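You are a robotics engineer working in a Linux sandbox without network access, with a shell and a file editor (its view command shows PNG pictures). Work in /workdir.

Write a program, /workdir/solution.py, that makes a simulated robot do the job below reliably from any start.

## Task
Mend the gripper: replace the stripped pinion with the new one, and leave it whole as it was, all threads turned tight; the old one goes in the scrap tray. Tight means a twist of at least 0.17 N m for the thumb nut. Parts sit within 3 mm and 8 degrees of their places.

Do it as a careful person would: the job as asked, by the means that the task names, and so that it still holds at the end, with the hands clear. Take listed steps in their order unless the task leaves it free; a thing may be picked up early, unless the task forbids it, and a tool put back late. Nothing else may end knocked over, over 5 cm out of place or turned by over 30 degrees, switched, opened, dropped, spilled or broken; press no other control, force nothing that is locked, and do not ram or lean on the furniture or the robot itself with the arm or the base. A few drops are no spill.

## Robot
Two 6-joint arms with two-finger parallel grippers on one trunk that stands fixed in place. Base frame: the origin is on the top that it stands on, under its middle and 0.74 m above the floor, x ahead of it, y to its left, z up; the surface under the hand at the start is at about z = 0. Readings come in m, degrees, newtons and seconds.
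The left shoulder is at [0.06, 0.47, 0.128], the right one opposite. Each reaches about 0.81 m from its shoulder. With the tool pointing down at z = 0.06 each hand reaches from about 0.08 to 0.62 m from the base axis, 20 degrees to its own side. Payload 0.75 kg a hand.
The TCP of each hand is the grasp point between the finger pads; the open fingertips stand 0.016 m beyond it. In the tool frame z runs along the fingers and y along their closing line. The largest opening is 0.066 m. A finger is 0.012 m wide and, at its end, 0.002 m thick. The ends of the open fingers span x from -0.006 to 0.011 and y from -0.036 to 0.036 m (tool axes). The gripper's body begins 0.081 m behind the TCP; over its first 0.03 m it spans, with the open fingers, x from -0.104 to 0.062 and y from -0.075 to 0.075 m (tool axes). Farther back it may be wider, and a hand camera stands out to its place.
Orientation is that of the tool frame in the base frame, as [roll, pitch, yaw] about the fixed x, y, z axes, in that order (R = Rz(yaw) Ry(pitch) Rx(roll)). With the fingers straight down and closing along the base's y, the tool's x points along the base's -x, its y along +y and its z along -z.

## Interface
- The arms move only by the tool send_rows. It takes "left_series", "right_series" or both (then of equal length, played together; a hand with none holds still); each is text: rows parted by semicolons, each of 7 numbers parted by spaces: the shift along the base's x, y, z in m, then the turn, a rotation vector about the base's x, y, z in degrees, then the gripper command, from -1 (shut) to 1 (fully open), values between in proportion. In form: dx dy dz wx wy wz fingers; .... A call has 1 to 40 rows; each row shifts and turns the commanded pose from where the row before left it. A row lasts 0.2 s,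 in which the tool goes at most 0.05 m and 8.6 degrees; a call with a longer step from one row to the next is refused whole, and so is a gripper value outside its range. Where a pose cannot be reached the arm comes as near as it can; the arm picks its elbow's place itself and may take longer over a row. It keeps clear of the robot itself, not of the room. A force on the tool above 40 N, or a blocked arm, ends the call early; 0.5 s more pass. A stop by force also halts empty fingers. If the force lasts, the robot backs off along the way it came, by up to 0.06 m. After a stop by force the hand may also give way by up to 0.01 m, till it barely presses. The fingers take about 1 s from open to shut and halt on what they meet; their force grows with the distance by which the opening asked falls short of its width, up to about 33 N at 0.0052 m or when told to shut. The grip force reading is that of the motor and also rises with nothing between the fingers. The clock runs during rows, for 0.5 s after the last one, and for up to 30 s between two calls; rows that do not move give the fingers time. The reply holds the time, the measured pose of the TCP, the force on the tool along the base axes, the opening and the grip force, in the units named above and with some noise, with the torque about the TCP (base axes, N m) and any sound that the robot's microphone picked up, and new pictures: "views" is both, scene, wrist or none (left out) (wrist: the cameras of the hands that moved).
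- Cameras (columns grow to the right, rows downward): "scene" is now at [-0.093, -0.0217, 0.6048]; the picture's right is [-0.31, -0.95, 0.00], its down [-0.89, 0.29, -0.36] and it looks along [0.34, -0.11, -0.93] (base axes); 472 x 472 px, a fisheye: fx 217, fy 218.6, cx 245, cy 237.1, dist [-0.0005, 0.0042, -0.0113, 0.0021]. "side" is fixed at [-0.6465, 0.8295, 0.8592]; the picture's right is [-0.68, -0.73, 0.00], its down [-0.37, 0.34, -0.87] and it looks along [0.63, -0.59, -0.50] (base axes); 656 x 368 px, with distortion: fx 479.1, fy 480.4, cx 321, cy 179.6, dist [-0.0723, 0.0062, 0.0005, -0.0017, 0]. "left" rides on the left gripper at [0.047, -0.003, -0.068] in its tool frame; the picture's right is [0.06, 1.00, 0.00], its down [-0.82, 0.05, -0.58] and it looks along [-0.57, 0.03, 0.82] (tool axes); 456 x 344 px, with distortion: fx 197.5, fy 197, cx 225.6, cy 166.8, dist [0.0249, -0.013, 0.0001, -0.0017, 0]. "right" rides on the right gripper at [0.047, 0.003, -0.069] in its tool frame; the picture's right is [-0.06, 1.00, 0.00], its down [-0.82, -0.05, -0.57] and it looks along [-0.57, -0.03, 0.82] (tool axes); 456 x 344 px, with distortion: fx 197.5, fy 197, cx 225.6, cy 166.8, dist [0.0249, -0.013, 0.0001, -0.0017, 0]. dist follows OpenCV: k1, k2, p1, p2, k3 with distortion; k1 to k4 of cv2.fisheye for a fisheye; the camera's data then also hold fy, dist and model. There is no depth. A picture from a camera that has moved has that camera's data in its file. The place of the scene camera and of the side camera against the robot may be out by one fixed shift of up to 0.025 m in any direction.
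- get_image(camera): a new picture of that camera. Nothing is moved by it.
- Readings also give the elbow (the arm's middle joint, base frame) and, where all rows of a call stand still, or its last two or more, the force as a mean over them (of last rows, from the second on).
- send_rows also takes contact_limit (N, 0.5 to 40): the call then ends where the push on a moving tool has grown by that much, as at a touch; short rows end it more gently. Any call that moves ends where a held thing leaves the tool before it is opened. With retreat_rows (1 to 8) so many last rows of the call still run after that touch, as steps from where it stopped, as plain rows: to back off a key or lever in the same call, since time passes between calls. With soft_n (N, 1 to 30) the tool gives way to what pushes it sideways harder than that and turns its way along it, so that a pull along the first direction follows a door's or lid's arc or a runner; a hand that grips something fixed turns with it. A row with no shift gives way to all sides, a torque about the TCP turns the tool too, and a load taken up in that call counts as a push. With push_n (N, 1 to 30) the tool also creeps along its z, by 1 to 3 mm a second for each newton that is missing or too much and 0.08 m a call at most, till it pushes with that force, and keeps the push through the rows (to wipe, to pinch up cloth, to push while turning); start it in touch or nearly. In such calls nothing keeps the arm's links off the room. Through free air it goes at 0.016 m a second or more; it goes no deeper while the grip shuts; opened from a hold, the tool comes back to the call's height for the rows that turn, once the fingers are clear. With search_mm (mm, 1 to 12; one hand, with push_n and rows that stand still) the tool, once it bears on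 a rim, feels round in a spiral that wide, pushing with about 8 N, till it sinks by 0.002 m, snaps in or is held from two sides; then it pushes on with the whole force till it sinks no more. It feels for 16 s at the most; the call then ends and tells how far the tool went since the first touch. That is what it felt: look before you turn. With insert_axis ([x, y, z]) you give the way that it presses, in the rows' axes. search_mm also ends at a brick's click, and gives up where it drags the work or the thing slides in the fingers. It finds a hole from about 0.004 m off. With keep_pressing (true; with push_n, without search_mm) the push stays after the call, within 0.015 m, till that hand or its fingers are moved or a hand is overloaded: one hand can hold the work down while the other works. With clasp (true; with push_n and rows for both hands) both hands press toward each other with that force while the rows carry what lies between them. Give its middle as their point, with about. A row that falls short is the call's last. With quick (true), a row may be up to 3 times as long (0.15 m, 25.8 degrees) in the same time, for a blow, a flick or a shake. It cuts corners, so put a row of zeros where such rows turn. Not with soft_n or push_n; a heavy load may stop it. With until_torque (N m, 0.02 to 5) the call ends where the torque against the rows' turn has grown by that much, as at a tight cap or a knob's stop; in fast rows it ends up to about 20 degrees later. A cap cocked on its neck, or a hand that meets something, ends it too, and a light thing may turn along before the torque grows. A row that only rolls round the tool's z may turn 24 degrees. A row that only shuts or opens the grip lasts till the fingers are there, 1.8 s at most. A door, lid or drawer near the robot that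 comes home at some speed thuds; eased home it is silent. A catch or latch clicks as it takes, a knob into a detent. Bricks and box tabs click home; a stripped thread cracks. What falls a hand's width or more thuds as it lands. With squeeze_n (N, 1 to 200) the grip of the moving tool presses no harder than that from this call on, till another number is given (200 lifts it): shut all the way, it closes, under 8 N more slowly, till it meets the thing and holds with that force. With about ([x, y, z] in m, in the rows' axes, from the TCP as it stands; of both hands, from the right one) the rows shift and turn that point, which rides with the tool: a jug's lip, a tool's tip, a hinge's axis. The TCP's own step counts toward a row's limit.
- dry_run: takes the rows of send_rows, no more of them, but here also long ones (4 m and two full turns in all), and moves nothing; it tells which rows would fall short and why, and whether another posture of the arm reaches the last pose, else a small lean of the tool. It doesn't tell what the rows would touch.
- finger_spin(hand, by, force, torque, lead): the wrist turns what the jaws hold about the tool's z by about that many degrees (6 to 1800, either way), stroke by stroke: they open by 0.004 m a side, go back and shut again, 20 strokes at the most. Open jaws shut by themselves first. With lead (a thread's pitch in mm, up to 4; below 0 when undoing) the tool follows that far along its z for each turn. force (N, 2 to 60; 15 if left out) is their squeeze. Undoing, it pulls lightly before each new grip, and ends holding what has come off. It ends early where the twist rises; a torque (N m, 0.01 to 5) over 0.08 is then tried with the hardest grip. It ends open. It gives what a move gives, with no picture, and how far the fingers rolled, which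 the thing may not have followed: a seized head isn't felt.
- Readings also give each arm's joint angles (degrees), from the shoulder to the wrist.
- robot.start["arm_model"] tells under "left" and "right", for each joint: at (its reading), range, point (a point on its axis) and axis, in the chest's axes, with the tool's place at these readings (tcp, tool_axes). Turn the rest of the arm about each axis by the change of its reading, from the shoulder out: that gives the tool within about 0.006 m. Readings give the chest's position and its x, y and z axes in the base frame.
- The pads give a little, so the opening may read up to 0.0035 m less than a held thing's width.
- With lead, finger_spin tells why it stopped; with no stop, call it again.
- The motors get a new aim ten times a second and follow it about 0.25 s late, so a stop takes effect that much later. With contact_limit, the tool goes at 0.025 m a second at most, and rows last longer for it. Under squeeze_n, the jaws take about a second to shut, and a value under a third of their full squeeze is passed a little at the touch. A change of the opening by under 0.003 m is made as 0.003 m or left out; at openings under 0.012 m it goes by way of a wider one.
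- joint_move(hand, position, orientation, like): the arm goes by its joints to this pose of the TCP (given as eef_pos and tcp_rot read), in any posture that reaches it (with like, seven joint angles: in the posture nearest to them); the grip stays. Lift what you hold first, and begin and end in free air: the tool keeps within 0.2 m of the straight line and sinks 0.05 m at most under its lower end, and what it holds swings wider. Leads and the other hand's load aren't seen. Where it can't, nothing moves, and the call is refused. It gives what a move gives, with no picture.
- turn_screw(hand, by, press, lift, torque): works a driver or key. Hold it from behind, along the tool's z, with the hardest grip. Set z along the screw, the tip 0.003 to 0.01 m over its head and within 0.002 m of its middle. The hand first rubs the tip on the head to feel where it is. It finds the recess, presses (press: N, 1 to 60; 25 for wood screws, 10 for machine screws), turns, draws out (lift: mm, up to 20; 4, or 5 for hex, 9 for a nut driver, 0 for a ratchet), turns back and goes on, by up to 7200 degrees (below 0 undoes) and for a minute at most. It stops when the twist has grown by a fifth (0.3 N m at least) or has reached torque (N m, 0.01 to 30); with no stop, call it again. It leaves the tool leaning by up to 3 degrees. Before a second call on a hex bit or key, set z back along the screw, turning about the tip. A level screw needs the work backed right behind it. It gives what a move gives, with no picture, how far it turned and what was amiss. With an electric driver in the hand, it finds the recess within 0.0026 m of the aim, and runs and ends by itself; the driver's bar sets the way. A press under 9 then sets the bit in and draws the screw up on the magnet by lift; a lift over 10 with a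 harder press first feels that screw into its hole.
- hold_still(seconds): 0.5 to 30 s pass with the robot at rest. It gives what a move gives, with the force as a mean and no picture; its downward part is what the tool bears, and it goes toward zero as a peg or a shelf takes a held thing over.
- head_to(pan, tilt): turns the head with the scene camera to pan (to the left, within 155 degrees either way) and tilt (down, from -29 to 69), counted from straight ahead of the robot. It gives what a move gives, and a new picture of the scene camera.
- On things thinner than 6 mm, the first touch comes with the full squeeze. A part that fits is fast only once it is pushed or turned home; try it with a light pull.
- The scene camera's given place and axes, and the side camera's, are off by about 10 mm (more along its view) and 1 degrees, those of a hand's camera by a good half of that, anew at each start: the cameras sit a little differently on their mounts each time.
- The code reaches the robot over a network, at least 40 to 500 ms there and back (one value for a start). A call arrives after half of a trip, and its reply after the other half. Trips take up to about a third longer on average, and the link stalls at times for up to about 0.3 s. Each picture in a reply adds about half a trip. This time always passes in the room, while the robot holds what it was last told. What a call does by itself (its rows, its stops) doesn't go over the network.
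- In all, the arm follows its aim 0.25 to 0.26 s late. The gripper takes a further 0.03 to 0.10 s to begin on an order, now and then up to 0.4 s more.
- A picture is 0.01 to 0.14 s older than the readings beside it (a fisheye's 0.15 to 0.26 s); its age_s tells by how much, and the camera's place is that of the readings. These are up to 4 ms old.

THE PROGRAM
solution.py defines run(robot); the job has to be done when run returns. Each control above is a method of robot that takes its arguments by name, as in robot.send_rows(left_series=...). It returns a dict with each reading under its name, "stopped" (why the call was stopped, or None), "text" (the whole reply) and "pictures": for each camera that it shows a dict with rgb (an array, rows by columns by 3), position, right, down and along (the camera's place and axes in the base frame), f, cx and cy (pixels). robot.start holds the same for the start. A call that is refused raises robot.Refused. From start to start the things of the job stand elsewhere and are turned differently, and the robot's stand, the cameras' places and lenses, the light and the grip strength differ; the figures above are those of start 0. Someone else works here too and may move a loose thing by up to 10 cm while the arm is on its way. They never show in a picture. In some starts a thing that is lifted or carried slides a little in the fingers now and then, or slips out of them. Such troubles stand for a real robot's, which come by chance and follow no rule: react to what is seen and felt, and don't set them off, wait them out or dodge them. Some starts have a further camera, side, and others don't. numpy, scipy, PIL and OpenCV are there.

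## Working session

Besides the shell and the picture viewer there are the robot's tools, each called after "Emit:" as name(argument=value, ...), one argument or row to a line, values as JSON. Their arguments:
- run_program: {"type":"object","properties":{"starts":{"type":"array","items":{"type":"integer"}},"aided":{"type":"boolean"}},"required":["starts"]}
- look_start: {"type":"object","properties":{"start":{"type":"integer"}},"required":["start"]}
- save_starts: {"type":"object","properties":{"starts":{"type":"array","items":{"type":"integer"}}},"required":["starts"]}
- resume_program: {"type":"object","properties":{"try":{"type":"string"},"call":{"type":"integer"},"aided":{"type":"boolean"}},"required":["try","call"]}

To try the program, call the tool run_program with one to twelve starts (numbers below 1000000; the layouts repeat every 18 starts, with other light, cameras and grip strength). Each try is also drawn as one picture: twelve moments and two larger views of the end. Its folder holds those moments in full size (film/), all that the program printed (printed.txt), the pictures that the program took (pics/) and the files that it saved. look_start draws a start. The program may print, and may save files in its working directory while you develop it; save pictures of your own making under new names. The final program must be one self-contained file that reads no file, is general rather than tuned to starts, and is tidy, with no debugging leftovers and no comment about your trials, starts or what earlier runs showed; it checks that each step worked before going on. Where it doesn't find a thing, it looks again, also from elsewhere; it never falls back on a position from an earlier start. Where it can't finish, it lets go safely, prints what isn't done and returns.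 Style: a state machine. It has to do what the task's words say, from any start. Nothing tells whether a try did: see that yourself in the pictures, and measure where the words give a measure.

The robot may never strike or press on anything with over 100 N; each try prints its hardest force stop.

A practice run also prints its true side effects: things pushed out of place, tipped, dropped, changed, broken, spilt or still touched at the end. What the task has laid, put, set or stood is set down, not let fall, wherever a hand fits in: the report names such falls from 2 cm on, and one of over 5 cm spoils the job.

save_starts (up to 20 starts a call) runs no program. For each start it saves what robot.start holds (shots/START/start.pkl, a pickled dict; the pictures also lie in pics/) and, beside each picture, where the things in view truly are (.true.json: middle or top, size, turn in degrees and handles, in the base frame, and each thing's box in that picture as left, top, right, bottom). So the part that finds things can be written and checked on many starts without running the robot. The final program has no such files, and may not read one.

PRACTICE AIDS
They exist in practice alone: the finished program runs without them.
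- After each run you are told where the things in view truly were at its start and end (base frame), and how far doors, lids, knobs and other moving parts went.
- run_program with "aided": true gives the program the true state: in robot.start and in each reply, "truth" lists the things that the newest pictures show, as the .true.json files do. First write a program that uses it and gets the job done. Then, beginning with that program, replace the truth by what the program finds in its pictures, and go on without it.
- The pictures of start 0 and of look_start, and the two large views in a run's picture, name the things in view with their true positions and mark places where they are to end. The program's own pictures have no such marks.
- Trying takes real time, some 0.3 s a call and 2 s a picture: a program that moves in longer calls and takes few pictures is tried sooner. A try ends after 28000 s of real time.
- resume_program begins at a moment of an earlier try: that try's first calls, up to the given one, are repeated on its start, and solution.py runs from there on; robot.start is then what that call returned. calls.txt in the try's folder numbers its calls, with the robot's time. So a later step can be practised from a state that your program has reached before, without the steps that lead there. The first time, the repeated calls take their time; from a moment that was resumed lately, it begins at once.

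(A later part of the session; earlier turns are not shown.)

Emit:
run_program(
  starts=[312,313,314,315,316,317,318,319,320,321,322,323],
  aided=true,
)

```text
start 312: the program ran to its end; ended at 5063 s after 2350 calls; force stops 0; side effects: none; picture: runs/026_start312/film.png
truly, at the start (base frame, m): new pinion middle [0.279, 0.019, 0.01], turned -83.0 degrees; bridge plate middle [0.19, 0.03, 0.11], turned -90.0 degrees; thumb nut middle [0.154, 0.03, 0.124], turned -90.0 degrees; thumb nut middle [0.226, 0.03, 0.124], turned -90.0 degrees; scrap tray top [0.298, -0.202, 0.004], turned -104.0 degrees; scrap tray middle [0.298, -0.202, 0.016], turned -104.0 degrees; leaflet middle [0.513, -0.022, 0.133], turned -90.0 degrees; peg stand middle [0.21, 0.27, 0.012], turned -90.0 degrees
truly, at the end (base frame, m): new pinion middle [0.19, 0.03, 0.084], turned 116.0 degrees; bridge plate middle [0.19, 0.031, 0.11], turned 90.0 degrees; thumb nut middle [0.154, 0.03, 0.13], turned -100.0 degrees; thumb nut middle [0.059, -0.003, 0.011], turned -111.0 degrees; stripped pinion middle [0.299, -0.204, 0.014], turned -52.0 degrees; scrap tray top [0.299, -0.202, 0.004], turned -104.0 degrees; peg stand middle [0.21, 0.27, 0.012], turned -90.0 degrees; scrap tray middle [0.299, -0.202, 0.016], turned -104.0 degrees; light switch rocker middle [0.636, -0.486, 0.453], turned to 7.0 degrees (shut -7.0, open 7.0); second light switch rocker middle [0.636, -0.513, 0.453], turned to 7.0 degrees (shut -7.0, open 7.0)
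truly, parts that move: light switch rocker turns from -7 (shut) to 7 (open) degrees: 7 at the start, 7 to 7 on the way, 7 at the end; second light switch rocker turns from -7 (shut) to 7 (open) degrees: 7 at the start, 7 to 7 on the way, 7 at the end
park: dropped on purpose
pick_up: the far thumb nut isn't found
pick_up: the far thumb nut isn't where it was
pick_up: the far thumb nut isn't where it was
pick_up: the far thumb nut isn't where it was
FAILED far thumb nut loose
lift: dropped on purpose
pick_up: the near thumb nut isn't found
park: dropped on purpose
park: dropped on purpose
fit: dropped on purpose
pick_up: the fingers are 0 mm apart on the bridge plate
pick_up: the fingers are 0 mm apart on the bridge plate
pick_up: the bridge plate isn't where it was
left 0 looks 324 calls 2350 real 3785 cpu 643

start 313: the program ran to its end; ended at 1998 s after 1073 calls; force stops 0; side effects: worn pinion was dropped, not set down; picture: runs/026_start313/film.png
truly, at the start (base frame, m): new pinion middle [0.091, 0.22, 0.01], turned -128.0 degrees; bridge plate middle [0.14, 0.03, 0.11], turned -90.0 degrees; thumb nut middle [0.104, 0.03, 0.124], turned -90.0 degrees; thumb nut middle [0.176, 0.03, 0.124], turned -90.0 degrees; stripped pinion middle [0.14, 0.03, 0.084], turned -90.0 degrees; scrap tray top [0.119, -0.185, 0.004], turned -117.0 degrees; leaflet middle [0.419, -0.015, 0.133], turned -77.0 degrees; peg stand middle [0.16, 0.27, 0.012], turned -90.0 degrees; scrap tray middle [0.119, -0.185, 0.016], turned -117.0 degrees
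truly, at the end (base frame, m): new pinion middle [0.14, 0.03, 0.084], turned 38.0 degrees; bridge plate middle [0.178, -0.105, 0.004], turned -137.0 degrees; thumb nut middle [0.273, -0.195, 0.01], turned -12.0 degrees; thumb nut middle [0.262, -0.115, 0.01], turned -171.0 degrees; stripped pinion middle [0.119, -0.182, 0.014], turned -121.0 degrees; scrap tray top [0.119, -0.184, 0.004], turned -117.0 degrees; peg stand middle [0.16, 0.27, 0.012], turned -90.0 degrees; light switch rocker middle [0.586, -0.486, 0.453], turned to 7.0 degrees (shut -7.0, open 7.0); second light switch rocker middle [0.586, -0.513, 0.453], turned to 7.0 degrees (shut -7.0, open 7.0); scrap tray middle [0.119, -0.184, 0.016], turned -117.0 degrees
truly, parts that move: light switch rocker turns from -7 (shut) to 7 (open) degrees: 7 at the start, 7 to 7 on the way, 7 at the end; second light switch rocker turns from -7 (shut) to 7 (open) degrees: 7 at the start, 7 to 7 on the way, 7 at the end
park: dropped on purpose
park: dropped on purpose
pick_up: no hand can get at the bridge plate
pick_up: no hand can get at the bridge plate
pick_up: no hand can get at the bridge plate
pick_up: no hand can get at the bridge plate
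pick_up: no hand can get at the bridge plate
pick_up: no hand can get at the bridge plate
pick_up: no hand can get at the bridge plate
FAILED bridge plate loose
scrap: dropped on purpose
fit: dropped on purpose
left 0 looks 159 calls 1073 real 1814 cpu 233

start 314: the program ran to its end; ended at 2091 s after 1062 calls; force stops 0; side effects: none; picture: runs/026_start314/film.png
truly, at the start (base frame, m): new pinion middle [0.209, 0.324, 0.01], turned 11.0 degrees; bridge plate middle [0.14, 0.03, 0.11], turned -90.0 degrees; thumb nut middle [0.104, 0.03, 0.124], turned -90.0 degrees; thumb nut middle [0.176, 0.03, 0.124], turned -90.0 degrees; stripped pinion middle [0.14, 0.03, 0.084], turned -90.0 degrees; scrap tray top [0.161, -0.261, 0.004], turned -56.0 degrees; leaflet middle [0.448, 0.095, 0.133], turned -89.0 degrees; peg stand middle [0.209, 0.268, 0.012], turned -75.0 degrees; scrap tray middle [0.161, -0.261, 0.016], turned -56.0 degrees
truly, at the end (base frame, m): new pinion middle [0.14, 0.03, 0.084], turned 13.0 degrees; bridge plate middle [0.14, 0.031, 0.11], turned 90.0 degrees; thumb nut middle [0.104, 0.03, 0.13], turned -29.0 degrees; thumb nut middle [0.176, 0.03, 0.13], turned -81.0 degrees; stripped pinion middle [0.161, -0.257, 0.014], turned -49.0 degrees; scrap tray top [0.161, -0.26, 0.004], turned -56.0 degrees; peg stand middle [0.209, 0.268, 0.012], turned -75.0 degrees; scrap tray middle [0.161, -0.26, 0.016], turned -56.0 degrees; light switch rocker middle [0.586, -0.486, 0.453], turned to 7.0 degrees (shut -7.0, open 7.0); second light switch rocker middle [0.586, -0.513, 0.453], turned to 7.0 degrees (shut -7.0, open 7.0); leaflet middle [0.448, 0.095, 0.133], turned -89.0 degrees
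truly, parts that move: light switch rocker turns from -7 (shut) to 7 (open) degrees: 7 at the start, 7 to 7 on the way, 7 at the end; second light switch rocker turns from -7 (shut) to 7 (open) degrees: 7 at the start, 7 to 7 on the way, 7 at the end
park: dropped on purpose
park: dropped on purpose
fit: dropped on purpose
park: dropped on purpose
left 0 looks 171 calls 1062 real 1749 cpu 133

start 315: the program ran to its end; ended at 2502 s after 1312 calls; force stops 0; side effects: none; picture: runs/026_start315/film.png
truly, at the start (base frame, m): new pinion middle [0.231, 0.185, 0.016], turned -162.0 degrees; bridge plate middle [0.14, 0.03, 0.11], turned -90.0 degrees; thumb nut middle [0.104, 0.03, 0.124], turned -90.0 degrees; thumb nut middle [0.176, 0.03, 0.124], turned -90.0 degrees; stripped pinion middle [0.14, 0.03, 0.084], turned -90.0 degrees; scrap tray top [0.22, -0.175, 0.004], turned -94.0 degrees; leaflet middle [0.404, 0.121, 0.133], turned -92.0 degrees; peg stand middle [0.229, 0.238, 0.012], turned -114.0 degrees; scrap tray middle [0.22, -0.175, 0.016], turned -94.0 degrees
truly, at the end (base frame, m): new pinion middle [0.14, 0.03, 0.084], turned 90.0 degrees; bridge plate middle [0.14, 0.031, 0.11], turned -90.0 degrees; thumb nut middle [0.104, 0.03, 0.13], turned 63.0 degrees; thumb nut middle [0.176, 0.03, 0.13], turned 173.0 degrees; stripped pinion middle [0.214, -0.172, 0.014], turned -130.0 degrees; scrap tray top [0.221, -0.174, 0.004], turned -94.0 degrees; peg stand middle [0.229, 0.238, 0.012], turned -114.0 degrees; scrap tray middle [0.221, -0.174, 0.016], turned -94.0 degrees; light switch rocker middle [0.586, -0.486, 0.453], turned to 7.0 degrees (shut -7.0, open 7.0); second light switch rocker middle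 [0.586, -0.513, 0.453], turned to 7.0 degrees (shut -7.0, open 7.0); leaflet middle [0.404, 0.121, 0.133], turned -92.0 degrees
truly, parts that move: light switch rocker turns from -7 (shut) to 7 (open) degrees: 7 at the start, 7 to 7 on the way, 7 at the end; second light switch rocker turns from -7 (shut) to 7 (open) degrees: 7 at the start, 7 to 7 on the way, 7 at the end
park: dropped on purpose
unscrew: the right arm was stopped: stopped in row 8 (right hand): the held thing left the tool; the commanded pose is now the measured one
park: dropped on purpose
pick_up: no hand can get at the bush
pick_up: no hand can get at the bush
pick_up: the bush isn't found
pick_up: no hand can get at the bush
FAILED bush loose
lift: dropped on purpose
fit: dropped on purpose
fit: dropped on purpose
left 0 looks 194 calls 1312 real 1923 cpu 101

start 316: the program ran to its end; ended at 3721 s after 1807 calls; force stops 0; side effects: worn pinion was dropped, not set down; picture: runs/026_start316/film.png
truly, at the start (base frame, m): new pinion middle [0.139, 0.24, 0.01], turned -126.0 degrees; bridge plate middle [0.14, -0.07, 0.11], turned -90.0 degrees; thumb nut middle [0.104, -0.07, 0.124], turned -90.0 degrees; thumb nut middle [0.176, -0.07, 0.124], turned -90.0 degrees; scrap tray top [0.185, -0.271, 0.004], turned -78.0 degrees; light switch rocker middle [0.586, -0.586, 0.453], turned to 7.0 degrees (shut -7.0, open 7.0); scrap tray middle [0.185, -0.271, 0.016], turned -78.0 degrees; second light switch rocker middle [0.586, -0.613, 0.453], turned to 7.0 degrees (shut -7.0, open 7.0)
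truly, at the end (base frame, m): new pinion middle [0.14, -0.07, 0.084], turned -168.0 degrees; brass bush middle [0.14, -0.07, 0.1], turned 170.0 degrees; bridge plate middle [0.179, -0.18, 0.004], turned -81.0 degrees; thumb nut middle [0.058, -0.217, 0.01], turned -66.0 degrees; thumb nut middle [0.201, -0.04, 0.018], turned -92.0 degrees; stripped pinion middle [0.244, -0.195, 0.013], turned 58.0 degrees; scrap tray top [0.186, -0.274, 0.004], turned -78.0 degrees; scrap tray middle [0.186, -0.274, 0.016], turned -78.0 degrees; peg stand middle [0.16, 0.17, 0.012], turned -90.0 degrees; light switch rocker middle [0.586, -0.586, 0.453], turned to 7.0 degrees (shut -7.0, open 7.0); second light switch rocker middle [0.586, -0.613, 0.453], turned to 7.0 degrees (shut -7.0, open 7.0)
truly, parts that move: light switch rocker turns from -7 (shut) to 7 (open) degrees: 7 at the start, 7 to 7 on the way, 7 at the end; second light switch rocker turns from -7 (shut) to 7 (open) degrees: 7 at the start, 7 to 7 on the way, 7 at the end
park: dropped on purpose
pick_up: no hand can get at the far thumb nut
pick_up: no hand can get at the far thumb nut
pick_up: no hand can get at the far thumb nut
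pick_up: no hand can get at the far thumb nut
pick_up: no hand can get at the far thumb nut
pick_up: no hand can get at the far thumb nut
pick_up: no hand can get at the far thumb nut
FAILED far thumb nut loose
park: dropped on purpose
pick_up: no hand can get at the bridge plate
pick_up: no hand can get at the bridge plate
pick_up: no hand can get at the bridge plate
pick_up: no hand can get at the bridge plate
pick_up: no hand can get at the bridge plate
pick_up: no hand can get at the bridge plate
pick_up: no hand can get at the bridge plate
FAILED bridge plate loose
park: dropped on purpose
scrap: dropped on purpose
pick_up: no hand can get at the stripped pinion
pick_up: no hand can get at the stripped pinion
pick_up: no hand can get at the stripped pinion
pick_up: no hand can get at the stripped pinion
pick_up: no hand can get at the stripped pinion
pick_up: no hand can get at the stripped pinion
pick_up: no hand can get at the stripped pinion
FAILED stripped pinion tray
fit: dropped on purpose
left 0 looks 244 calls 1807 real 2804 cpu 582

start 317: the program ran to its end; ended at 2159 s after 1078 calls; force stops 0; side effects: none; picture: runs/026_start317/film.png
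truly, at the start (base frame, m): new pinion middle [0.106, 0.169, 0.01], turned -171.0 degrees; bridge plate middle [0.14, 0.03, 0.11], turned -90.0 degrees; thumb nut middle [0.104, 0.03, 0.124], turned -90.0 degrees; thumb nut middle [0.176, 0.03, 0.124], turned -90.0 degrees; scrap tray top [0.075, -0.263, 0.004], turned -59.0 degrees; leaflet middle [0.394, 0.006, 0.133], turned -80.0 degrees; peg stand middle [0.16, 0.27, 0.012], turned -90.0 degrees; scrap tray middle [0.075, -0.263, 0.016], turned -59.0 degrees
truly, at the end (base frame, m): new pinion middle [0.14, 0.03, 0.084], turned -115.0 degrees; bridge plate middle [0.14, 0.03, 0.11], turned -90.0 degrees; thumb nut middle [0.104, 0.03, 0.13], turned -42.0 degrees; thumb nut middle [0.176, 0.03, 0.13], turned 175.0 degrees; stripped pinion middle [0.076, -0.264, 0.014], turned -129.0 degrees; scrap tray top [0.075, -0.263, 0.004], turned -59.0 degrees; peg stand middle [0.16, 0.27, 0.012], turned -90.0 degrees; scrap tray middle [0.075, -0.263, 0.016], turned -59.0 degrees; light switch rocker middle [0.586, -0.486, 0.453], turned to 7.0 degrees (shut -7.0, open 7.0); second light switch rocker middle [0.586, -0.513, 0.453], turned to 7.0 degrees (shut -7.0, open 7.0)
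truly, parts that move: light switch rocker turns from -7 (shut) to 7 (open) degrees: 7 at the start, 7 to 7 on the way, 7 at the end; second light switch rocker turns from -7 (shut) to 7 (open) degrees: 7 at the start, 7 to 7 on the way, 7 at the end
park: dropped on purpose
fit: dropped on purpose
fit: dropped on purpose
left 0 looks 171 calls 1078 real 1809 cpu 101

start 318: the program ran to its end; ended at 1976 s after 838 calls; force stops 0; side effects: none; picture: runs/026_start318/film.png
truly, at the start (base frame, m): new pinion middle [0.07, 0.24, 0.01], turned 91.0 degrees; bridge plate middle [0.14, 0.03, 0.11], turned -90.0 degrees; thumb nut middle [0.104, 0.03, 0.124], turned -90.0 degrees; thumb nut middle [0.176, 0.03, 0.124], turned -90.0 degrees; scrap tray top [0.076, -0.236, 0.004], turned -113.0 degrees; leaflet middle [0.377, -0.021, 0.133], turned -79.0 degrees; peg stand middle [0.16, 0.27, 0.012], turned -90.0 degrees; scrap tray middle [0.076, -0.236, 0.016], turned -113.0 degrees
truly, at the end (base frame, m): new pinion middle [0.082, 0.333, 0.01], turned 87.0 degrees; brass bush middle [0.226, -0.198, 0.006], turned -13.0 degrees; bridge plate middle [0.236, -0.307, 0.004], turned -92.0 degrees; thumb nut middle [0.339, -0.326, 0.01], turned 134.0 degrees; thumb nut middle [0.196, -0.124, 0.01], turned 154.0 degrees; stripped pinion middle [0.079, -0.236, 0.014], turned -41.0 degrees; scrap tray top [0.076, -0.236, 0.004], turned -113.0 degrees; peg stand middle [0.16, 0.27, 0.012], turned -90.0 degrees; scrap tray middle [0.076, -0.236, 0.016], turned -113.0 degrees; light switch rocker middle [0.586, -0.486, 0.453], turned to 7.0 degrees (shut -7.0, open 7.0); second light switch rocker middle [0.586, -0.513, 0.453],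 turned to 7.0 degrees (shut -7.0, open 7.0)
truly, parts that move: light switch rocker turns from -7 (shut) to 7 (open) degrees: 7 at the start, 7 to 7 on the way, 7 at the end; second light switch rocker turns from -7 (shut) to 7 (open) degrees: 7 at the start, 7 to 7 on the way, 7 at the end
park: dropped on purpose
park: dropped on purpose
lift: dropped on purpose
pick_up: no hand can get at the new pinion
pick_up: no hand can get at the new pinion
pick_up: no hand can get at the new pinion
pick_up: no hand can get at the new pinion
pick_up: no hand can get at the new pinion
pick_up: no hand can get at the new pinion
pick_up: no hand can get at the new pinion
pick_up: no hand can get at the new pinion
FAILED new pinion seat
left 0 looks 119 calls 838 real 1745 cpu 305

start 319: the program ran to its end; ended at 1903 s after 1070 calls; force stops 0; side effects: none; picture: runs/026_start319/film.png
truly, at the start (base frame, m): new pinion middle [0.274, 0.192, 0.01], turned -156.0 degrees; bridge plate middle [0.19, -0.02, 0.11], turned -90.0 degrees; thumb nut middle [0.154, -0.02, 0.124], turned -90.0 degrees; thumb nut middle [0.226, -0.02, 0.124], turned -90.0 degrees; stripped pinion middle [0.19, -0.02, 0.084], turned -90.0 degrees; scrap tray top [0.104, -0.241, 0.004], turned -93.0 degrees; leaflet middle [0.497, -0.055, 0.133], turned -81.0 degrees; peg stand middle [0.21, 0.22, 0.012], turned -90.0 degrees; scrap tray middle [0.104, -0.241, 0.016], turned -93.0 degrees
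truly, at the end (base frame, m): new pinion middle [0.19, -0.02, 0.084], turned -167.0 degrees; bridge plate middle [0.191, -0.021, 0.11], turned -90.0 degrees; thumb nut middle [0.154, -0.02, 0.13], turned -170.0 degrees; thumb nut middle [0.226, -0.02, 0.13], turned -166.0 degrees; stripped pinion middle [0.098, -0.238, 0.014], turned -49.0 degrees; scrap tray top [0.104, -0.241, 0.004], turned -93.0 degrees; peg stand middle [0.21, 0.22, 0.012], turned -90.0 degrees; scrap tray middle [0.104, -0.241, 0.016], turned -93.0 degrees; light switch rocker middle [0.636, -0.536, 0.453], turned to 7.0 degrees (shut -7.0, open 7.0); second light switch rocker middle [0.636, -0.563, 0.453], turned to 7.0 degrees (shut -7.0, open 7.0)
truly, parts that move: light switch rocker turns from -7 (shut) to 7 (open) degrees: 7 at the start, 7 to 7 on the way, 7 at the end; second light switch rocker turns from -7 (shut) to 7 (open) degrees: 7 at the start, 7 to 7 on the way, 7 at the end
fit: dropped on purpose
lift: the right arm was stopped: stopped in row 8 (right hand): the held thing left the tool; the commanded pose is now the measured one
fit: the right arm was stopped: stopped in row 3 (right hand): the held thing left the tool; the commanded pose is now the measured one
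fit: dropped on purpose
left 0 looks 172 calls 1070 real 1662 cpu 104

start 320: the program ran to its end; ended at 2410 s after 1206 calls; force stops 1, the hardest at 40 N; side effects: none; picture: runs/026_start320/film.png
truly, at the start (base frame, m): new pinion middle [0.172, 0.264, 0.01], turned 22.0 degrees; bridge plate middle [0.14, -0.07, 0.11], turned -90.0 degrees; thumb nut middle [0.104, -0.07, 0.124], turned -90.0 degrees; thumb nut middle [0.176, -0.07, 0.124], turned -90.0 degrees; scrap tray top [0.048, -0.27, 0.004], turned -86.0 degrees; leaflet middle [0.339, 0.021, 0.133], turned -98.0 degrees; scrap tray middle [0.048, -0.27, 0.016], turned -86.0 degrees; light switch rocker middle [0.586, -0.586, 0.453], turned to 7.0 degrees (shut -7.0, open 7.0)
truly, at the end (base frame, m): new pinion middle [0.14, -0.07, 0.084], turned 39.0 degrees; bridge plate middle [0.141, -0.071, 0.11], turned -90.0 degrees; thumb nut middle [0.104, -0.07, 0.13], turned -4.0 degrees; thumb nut middle [0.176, -0.07, 0.13], turned 76.0 degrees; stripped pinion middle [0.047, -0.27, 0.014], turned -69.0 degrees; scrap tray top [0.048, -0.27, 0.004], turned -86.0 degrees; scrap tray middle [0.048, -0.27, 0.016], turned -86.0 degrees; peg stand middle [0.16, 0.17, 0.012], turned -90.0 degrees; light switch rocker middle [0.586, -0.586, 0.453], turned to 7.0 degrees (shut -7.0, open 7.0); second light switch rocker middle [0.586, -0.613, 0.453], turned to 7.0 degrees (shut -7.0, open 7.0)
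truly, parts that move: light switch rocker turns from -7 (shut) to 7 (open) degrees: 7 at the start, 7 to 7 on the way, 7 at the end; second light switch rocker turns from -7 (shut) to 7 (open) degrees: 7 at the start, 7 to 7 on the way, 7 at the end
park: dropped on purpose
park: the right arm was stopped: stopped in row 11 (right hand): the force on the tool passed its limit at 40 N (the readings are from after the stop); the commanded pose is now the measured one
lift: dropped on purpose
fit: dropped on purpose
fit: dropped on purpose
pick_up: the far thumb nut isn't where it was
left 0 looks 197 calls 1206 real 1968 cpu 156

start 321: the program ran to its end; ended at 1909 s after 1159 calls; force stops 0; side effects: none; picture: runs/026_start321/film.png
truly, at the start (base frame, m): new pinion middle [0.229, 0.228, 0.01], turned -108.0 degrees; bridge plate middle [0.14, -0.07, 0.11], turned -90.0 degrees; thumb nut middle [0.104, -0.07, 0.124], turned -90.0 degrees; thumb nut middle [0.176, -0.07, 0.124], turned -90.0 degrees; stripped pinion middle [0.14, -0.07, 0.084], turned -90.0 degrees; scrap tray top [0.04, -0.23, 0.004], turned -114.0 degrees; leaflet middle [0.417, -0.05, 0.133], turned -81.0 degrees; scrap tray middle [0.04, -0.23, 0.016], turned -114.0 degrees; light switch rocker middle [0.586, -0.586, 0.453], turned to 7.0 degrees (shut -7.0, open 7.0)
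truly, at the end (base frame, m): new pinion middle [0.14, -0.07, 0.084], turned -64.0 degrees; bridge plate middle [0.14, -0.07, 0.11], turned -90.0 degrees; thumb nut middle [0.104, -0.07, 0.13], turned -35.0 degrees; thumb nut middle [0.176, -0.07, 0.13], turned 173.0 degrees; stripped pinion middle [0.035, -0.23, 0.014], turned 102.0 degrees; scrap tray top [0.04, -0.229, 0.004], turned -114.0 degrees; peg stand middle [0.16, 0.17, 0.012], turned -90.0 degrees; light switch rocker middle [0.586, -0.586, 0.453], turned to 7.0 degrees (shut -7.0, open 7.0); scrap tray middle [0.04, -0.229, 0.016], turned -114.0 degrees; second light switch rocker middle [0.586, -0.613, 0.453], turned to 7.0 degrees (shut -7.0, open 7.0)
truly, parts that move: light switch rocker turns from -7 (shut) to 7 (open) degrees: 7 at the start, 7 to 7 on the way, 7 at the end; second light switch rocker turns from -7 (shut) to 7 (open) degrees: 7 at the start, 7 to 7 on the way, 7 at the end
lift: dropped on purpose
pick_up: the fingers are 0 mm apart on the stripped pinion
fit: dropped on purpose
fit: dropped on purpose
pick_up: the bush isn't found
pick_up: the bush isn't found
FAILED bush seat
left 0 looks 173 calls 1159 real 1566 cpu 97

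start 322: the program ran to its end; ended at 2194 s after 994 calls; force stops 0; side effects: none; picture: runs/026_start322/film.png
truly, at the start (base frame, m): new pinion middle [0.314, 0.184, 0.01], turned -168.0 degrees; bridge plate middle [0.19, -0.02, 0.11], turned -90.0 degrees; thumb nut middle [0.154, -0.02, 0.124], turned -90.0 degrees; thumb nut middle [0.226, -0.02, 0.124], turned -90.0 degrees; stripped pinion middle [0.19, -0.02, 0.084], turned -90.0 degrees; scrap tray top [0.175, -0.232, 0.004], turned -98.0 degrees; leaflet middle [0.409, -0.104, 0.133], turned -85.0 degrees; scrap tray middle [0.175, -0.232, 0.016], turned -98.0 degrees; peg stand middle [0.21, 0.22, 0.012], turned -90.0 degrees
truly, at the end (base frame, m): new pinion middle [0.314, 0.184, 0.01], turned -168.0 degrees; bridge plate middle [0.21, -0.019, 0.102], turned -2.0 degrees; thumb nut middle [0.139, 0.127, 0.01], turned 4.0 degrees; thumb nut middle [0.076, -0.138, 0.01], turned -33.0 degrees; stripped pinion middle [0.19, -0.02, 0.084], turned -91.0 degrees; scrap tray top [0.175, -0.232, 0.004], turned -98.0 degrees; scrap tray middle [0.175, -0.232, 0.016], turned -98.0 degrees; peg stand middle [0.21, 0.22, 0.012], turned -90.0 degrees; leaflet middle [0.409, -0.104, 0.133], turned -85.0 degrees; light switch rocker middle [0.636, -0.536, 0.453], turned to 7.0 degrees (shut -7.0, open 7.0); second light switch rocker middle [0.636, -0.563, 0.453], turned to 7.0 degrees (shut -7.0, open 7.0)
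truly, parts that move: light switch rocker turns from -7 (shut) to 7 (open) degrees: 7 at the start, 7 to 7 on the way, 7 at the end; second light switch rocker turns from -7 (shut) to 7 (open) degrees: 7 at the start, 7 to 7 on the way, 7 at the end
park: dropped on purpose
pick_up: the near thumb nut isn't where it was
park: dropped on purpose
pick_up: the bridge plate isn't found
pick_up: the bridge plate isn't found
FAILED bridge plate loose
left 0 looks 126 calls 994 real 1713 cpu 172

start 323: the program ran to its end; ended at 1989 s after 943 calls; force stops 0; side effects: none; picture: runs/026_start323/film.png
truly, at the start (base frame, m): new pinion middle [0.284, 0.333, 0.01], turned -128.0 degrees; bridge plate middle [0.19, 0.03, 0.11], turned -90.0 degrees; thumb nut middle [0.154, 0.03, 0.124], turned -90.0 degrees; thumb nut middle [0.226, 0.03, 0.124], turned -90.0 degrees; stripped pinion middle [0.19, 0.03, 0.084], turned -90.0 degrees; scrap tray top [0.182, -0.272, 0.004], turned -103.0 degrees; leaflet middle [0.488, 0.039, 0.133], turned -91.0 degrees; peg stand middle [0.21, 0.27, 0.012], turned -90.0 degrees; scrap tray middle [0.182, -0.272, 0.016], turned -103.0 degrees
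truly, at the end (base frame, m): new pinion middle [0.19, 0.03, 0.084], turned -167.0 degrees; brass bush middle [0.19, 0.03, 0.1], turned -145.0 degrees; bridge plate middle [0.189, 0.031, 0.11], turned -90.0 degrees; thumb nut middle [0.154, 0.03, 0.13], turned 178.0 degrees; thumb nut middle [0.226, 0.03, 0.13], turned -62.0 degrees; stripped pinion middle [0.181, -0.268, 0.014], turned -33.0 degrees; scrap tray top [0.182, -0.272, 0.004], turned -103.0 degrees; peg stand middle [0.21, 0.27, 0.012], turned -90.0 degrees; scrap tray middle [0.182, -0.272, 0.016], turned -103.0 degrees; light switch rocker middle [0.636, -0.486, 0.453], turned to 7.0 degrees (shut -7.0, open 7.0); second light switch rocker middle [0.636, -0.513, 0.453], turned to 7.0 degrees (shut -7.0, open 7.0)
truly, parts that move: light switch rocker turns from -7 (shut) to 7 (open) degrees: 7 at the start, 7 to 7 on the way, 7 at the end; second light switch rocker turns from -7 (shut) to 7 (open) degrees: 7 at the start, 7 to 7 on the way, 7 at the end
park: dropped on purpose
park: dropped on purpose
scrap: dropped on purpose
fit: dropped on purpose
fit: dropped on purpose
fit: dropped on purpose
left 0 looks 156 calls 943 real 1633 cpu 102
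```

```bash
cd /workdir; python3 dev/drops.py 026 | cut -c1-190
```

```text
312 drop S6 park far thumb nut loose at [194, -37, 203] look ['24'] -> [([154, 30, 124], -90.0, 0), ([199, 18, 126], 21.0, 90)] | FAILED 
312 drop S21 lift near thumb nut loose at [161, 31, 190] look ['139'] -> [([226, 66, 85], 177.0, 57), ([68, -17, 12], 98.0, 90)] | DONE n  6
312 drop S34 park bridge plate loose at [141, -157, 141] look ['203'] -> [([131, -156, 4], -91.0, 0)] | DONE b  2
312 drop S52 park new pinion seat at [262, -44, 208] look ['236'] -> [([270, -47, 10], 97.0, 0)] | DONE n  2
312 drop S72 fit bridge plate seat at [179, -3, 206] look ['274'] -> [([67, -41, 4], 127.0, 0)] | DONE b  5
313 drop S11 park near thumb nut loose at [246, -194, 205] look ['44'] -> [([229, -166, 10], -25.0, 0), ([262, -115, 10], -171.0, 0)] | DONE n  2
313 drop S21 park bridge plate loose at [202, -142, 206] look ['62'] -> [([178, -105, 4], -137.0, 0)] | FAILED 
313 drop S50 scrap stripped pinion tray at [125, -190, 156] look ['88'] -> [([122, -188, 14], -134.0, 0)] | DONE s  1
313 drop S60 fit new pinion seat at [143, 28, 205] look ['106'] -> [([133, -2, 87], 87.0, 122)] | DONE n  3
314 drop S6 park far thumb nut loose at [193, -61, 204] look ['24'] -> [([104, 30, 124], -90.0, 0), ([299, 17, 12], 126.0, 90)] | DONE f  2
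314 drop S21 park bridge plate loose at [203, -54, 204] look ['60'] -> [([276, 15, 4], 123.0, 0)] | DONE b  2
314 drop S39 fit new pinion seat at [138, 32, 147] look ['95'] -> [([140, 30, 84], 13.0, 0)] | DONE n  1
314 drop S55 park far thumb nut seat at [103, -126, 205] look ['125'] -> [([205, -117, 10], -57.0, 0), ([182, -133, 12], -60.0, 90)] | DONE f  3
315 drop S11 park near thumb nut loose at [110, 28, 204] look ['43'] -> [([104, 30, 130], 73.0, 0), ([112, -142, 10], -142.0, 0)] | TROUBL 
315 NAT  S15 unscrew near thumb nut loose at [88, 26, 142] look ['48'] -> [([104, 30, 130], 7.0, 0), ([112, -142, 10], -142.0, 0)] | DONE n  3
315 drop S30 park bush loose at [93, -54, 204] look ['69'] -> [([33, -46, 10], -111.0, 90)] | FAILED 
315 drop S52 lift new pinion seat at [142, 282, 35] look ['137'] -> [([129, 292, 180], -6.0, 1)] | DONE n  2
315 drop S60 fit bridge plate seat at [199, -166, 205] look ['149'] -> [([147, -206, 26], -91.0, 26)] | DONE b  1
315 drop S71 fit far thumb nut seat at [118, -150, 205] look ['169'] -> [([89, -218, 10], 62.0, 0), ([113, -144, 10], -176.0, 0)] | DONE f  1
316 drop S6 park far thumb nut loose at [178, -72, 274] look ['24'] -> [([104, -70, 124], -90.0, 0), ([201, -40, 18], -92.0, 180)] | FAILED 
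316 drop S36 park bridge plate loose at [191, -174, 207] look ['132'] -> [([179, -181, 4], -81.0, 0)] | FAILED 
316 drop S61 park bush loose at [324, -282, 64] look ['151'] -> [([324, -275, 6], 151.0, 0)] | DONE b  2
316 drop S71 scrap stripped pinion tray at [164, -177, 207] look ['166'] -> [([244, -195, 13], 58.0, 121)] | FAILED 
316 drop S96 fit new pinion seat at [139, -72, 144] look ['232'] -> [([140, -70, 84], -168.0, 0)] | DONE n  1
317 drop S27 park new pinion seat at [77, 195, 206] look ['76'] -> [([77, 177, 10], -86.0, 0)] | DONE n  1
317 drop S38 fit bush seat at [141, -72, 206] look ['94'] -> [([162, -81, 6], -16.0, 180)] | DONE b  4
317 drop S61 fit bridge plate seat at [244, -267, 204] look ['139'] -> [([258, -311, 4], -91.0, 0)] | DONE b  1
318 drop S11 park near thumb nut loose at [122, 3, 208] look ['57'] -> [([56, -53, 12], -2.0, 90), ([196, -124, 10], 154.0, 0)] | DONE n  2
318 drop S25 park bush loose at [232, -204, 206] look ['81'] -> [([222, -188, 6], -56.0, 0)] | DONE b  2
318 drop S33 lift stripped pinion tray at [146, 25, 157] look ['94'] -> [([140, 30, 84], -90.0, 0)] | DONE s  1
319 drop S27 fit new pinion seat at [194, -24, 144] look ['78'] -> [([190, -20, 84], -166.0, 0)] | DONE n  1
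319 NAT  S36 lift bridge plate seat at [274, -312, 41] look ['95'] -> [([272, -311, 4], -85.0, 0)] | TROUBL 
319 NAT  S42 fit bridge plate seat at [194, -22, 178] look ['103'] -> [([36, 80, 4], -122.0, 180)] | DONE b  3
319 drop S57 fit far thumb nut seat at [245, -155, 205] look ['131'] -> [([345, -213, 10], -170.0, 0), ([250, -146, 10], 7.0, 180)] | DONE f  3
320 drop S15 park bridge plate loose at [227, -253, 206] look ['51'] -> [([210, -240, 4], -53.0, 0)] | DONE b  3
320 drop S29 lift bush loose at [144, -73, 140] look ['74'] -> [([140, -70, 100], -99.0, 0)] | DONE b  2
320 drop S43 fit new pinion seat at [142, -74, 148] look ['100'] -> [([140, -70, 84], 39.0, 0)] | DONE n  1
320 drop S54 fit bridge plate seat at [382, 404, 309] look ['118'] -> [([378, 414, 4], 90.0, 0)] | DONE b  1
321 drop S21 lift stripped pinion tray at [135, -68, 155] look ['63'] -> [([140, -66, 122], -80.0, 23)] | DONE s  2
321 drop S34 fit new pinion seat at [134, -68, 142] look ['89'] -> [([140, -70, 84], -64.0, 0)] | DONE n  1
321 drop S40 fit bush seat at [368, -506, 207] look ['96'] -> [([366, -523, 6], -122.0, 0)] | FAILED 
322 drop S11 park near thumb nut loose at [169, -26, 201] look ['43'] -> [([65, 152, 11], -90.0, 57), ([76, -138, 10], -33.0, 0)] | DONE n  3
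322 drop S24 park bridge plate loose at [235, -138, 204] look ['64'] -> [([210, -19, 102], -2.0, 90)] | FAILED 
323 drop S11 park near thumb nut loose at [253, -125, 142] look ['44'] -> [([255, -123, 10], -21.0, 0), ([142, -119, 10], 35.0, 0)] | DONE n  2
323 drop S21 park bridge plate loose at [191, 28, 205] look ['58'] -> [([191, 28, 121], -89.0, 19)] | DONE b  2
323 drop S35 scrap stripped pinion tray at [181, -269, 44] look ['83'] -> [([182, -269, 14], -15.0, 0)] | DONE s  1
323 drop S45 fit new pinion seat at [190, 26, 156] look ['102'] -> [([190, 30, 84], -166.0, 0)] | DONE n  1
323 drop S51 fit bush seat at [322, -109, 207] look ['109'] -> [([323, -109, 6], -15.0, 0)] | DONE b  1
323 drop S71 fit near thumb nut seat at [155, 26, 152] look ['151'] -> [([153, 31, 185], -165.0, 1), ([226, 30, 130], -62.0, 0)] | DONE n  1
```

```bash
cd /workdir; ls; wc -l src/*; cat dev/build.sh; ls runs 2>/dev/null | tail; ls tries 2>/dev/null | tail -20
```

```text
__pycache__
dev
pics
runs
shots
solution.py
src
start0
  291 src/10_vision.py
  146 src/20_models.py
   76 src/25_map.py
  285 src/30_hand.py
  210 src/40_bench.py
  257 src/50_eyes.py
  554 src/60_job.py
 1819 total
#!/bin/bash
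# build.sh [extra files]: concatenates src and the extra files into solution.py
cd /workdir; cat src/*.py "$@" > solution.py; python3 -m py_compile solution.py
026_start314
026_start315
026_start316
026_start317
026_start318
026_start319
026_start320
026_start321
026_start322
026_start323
```

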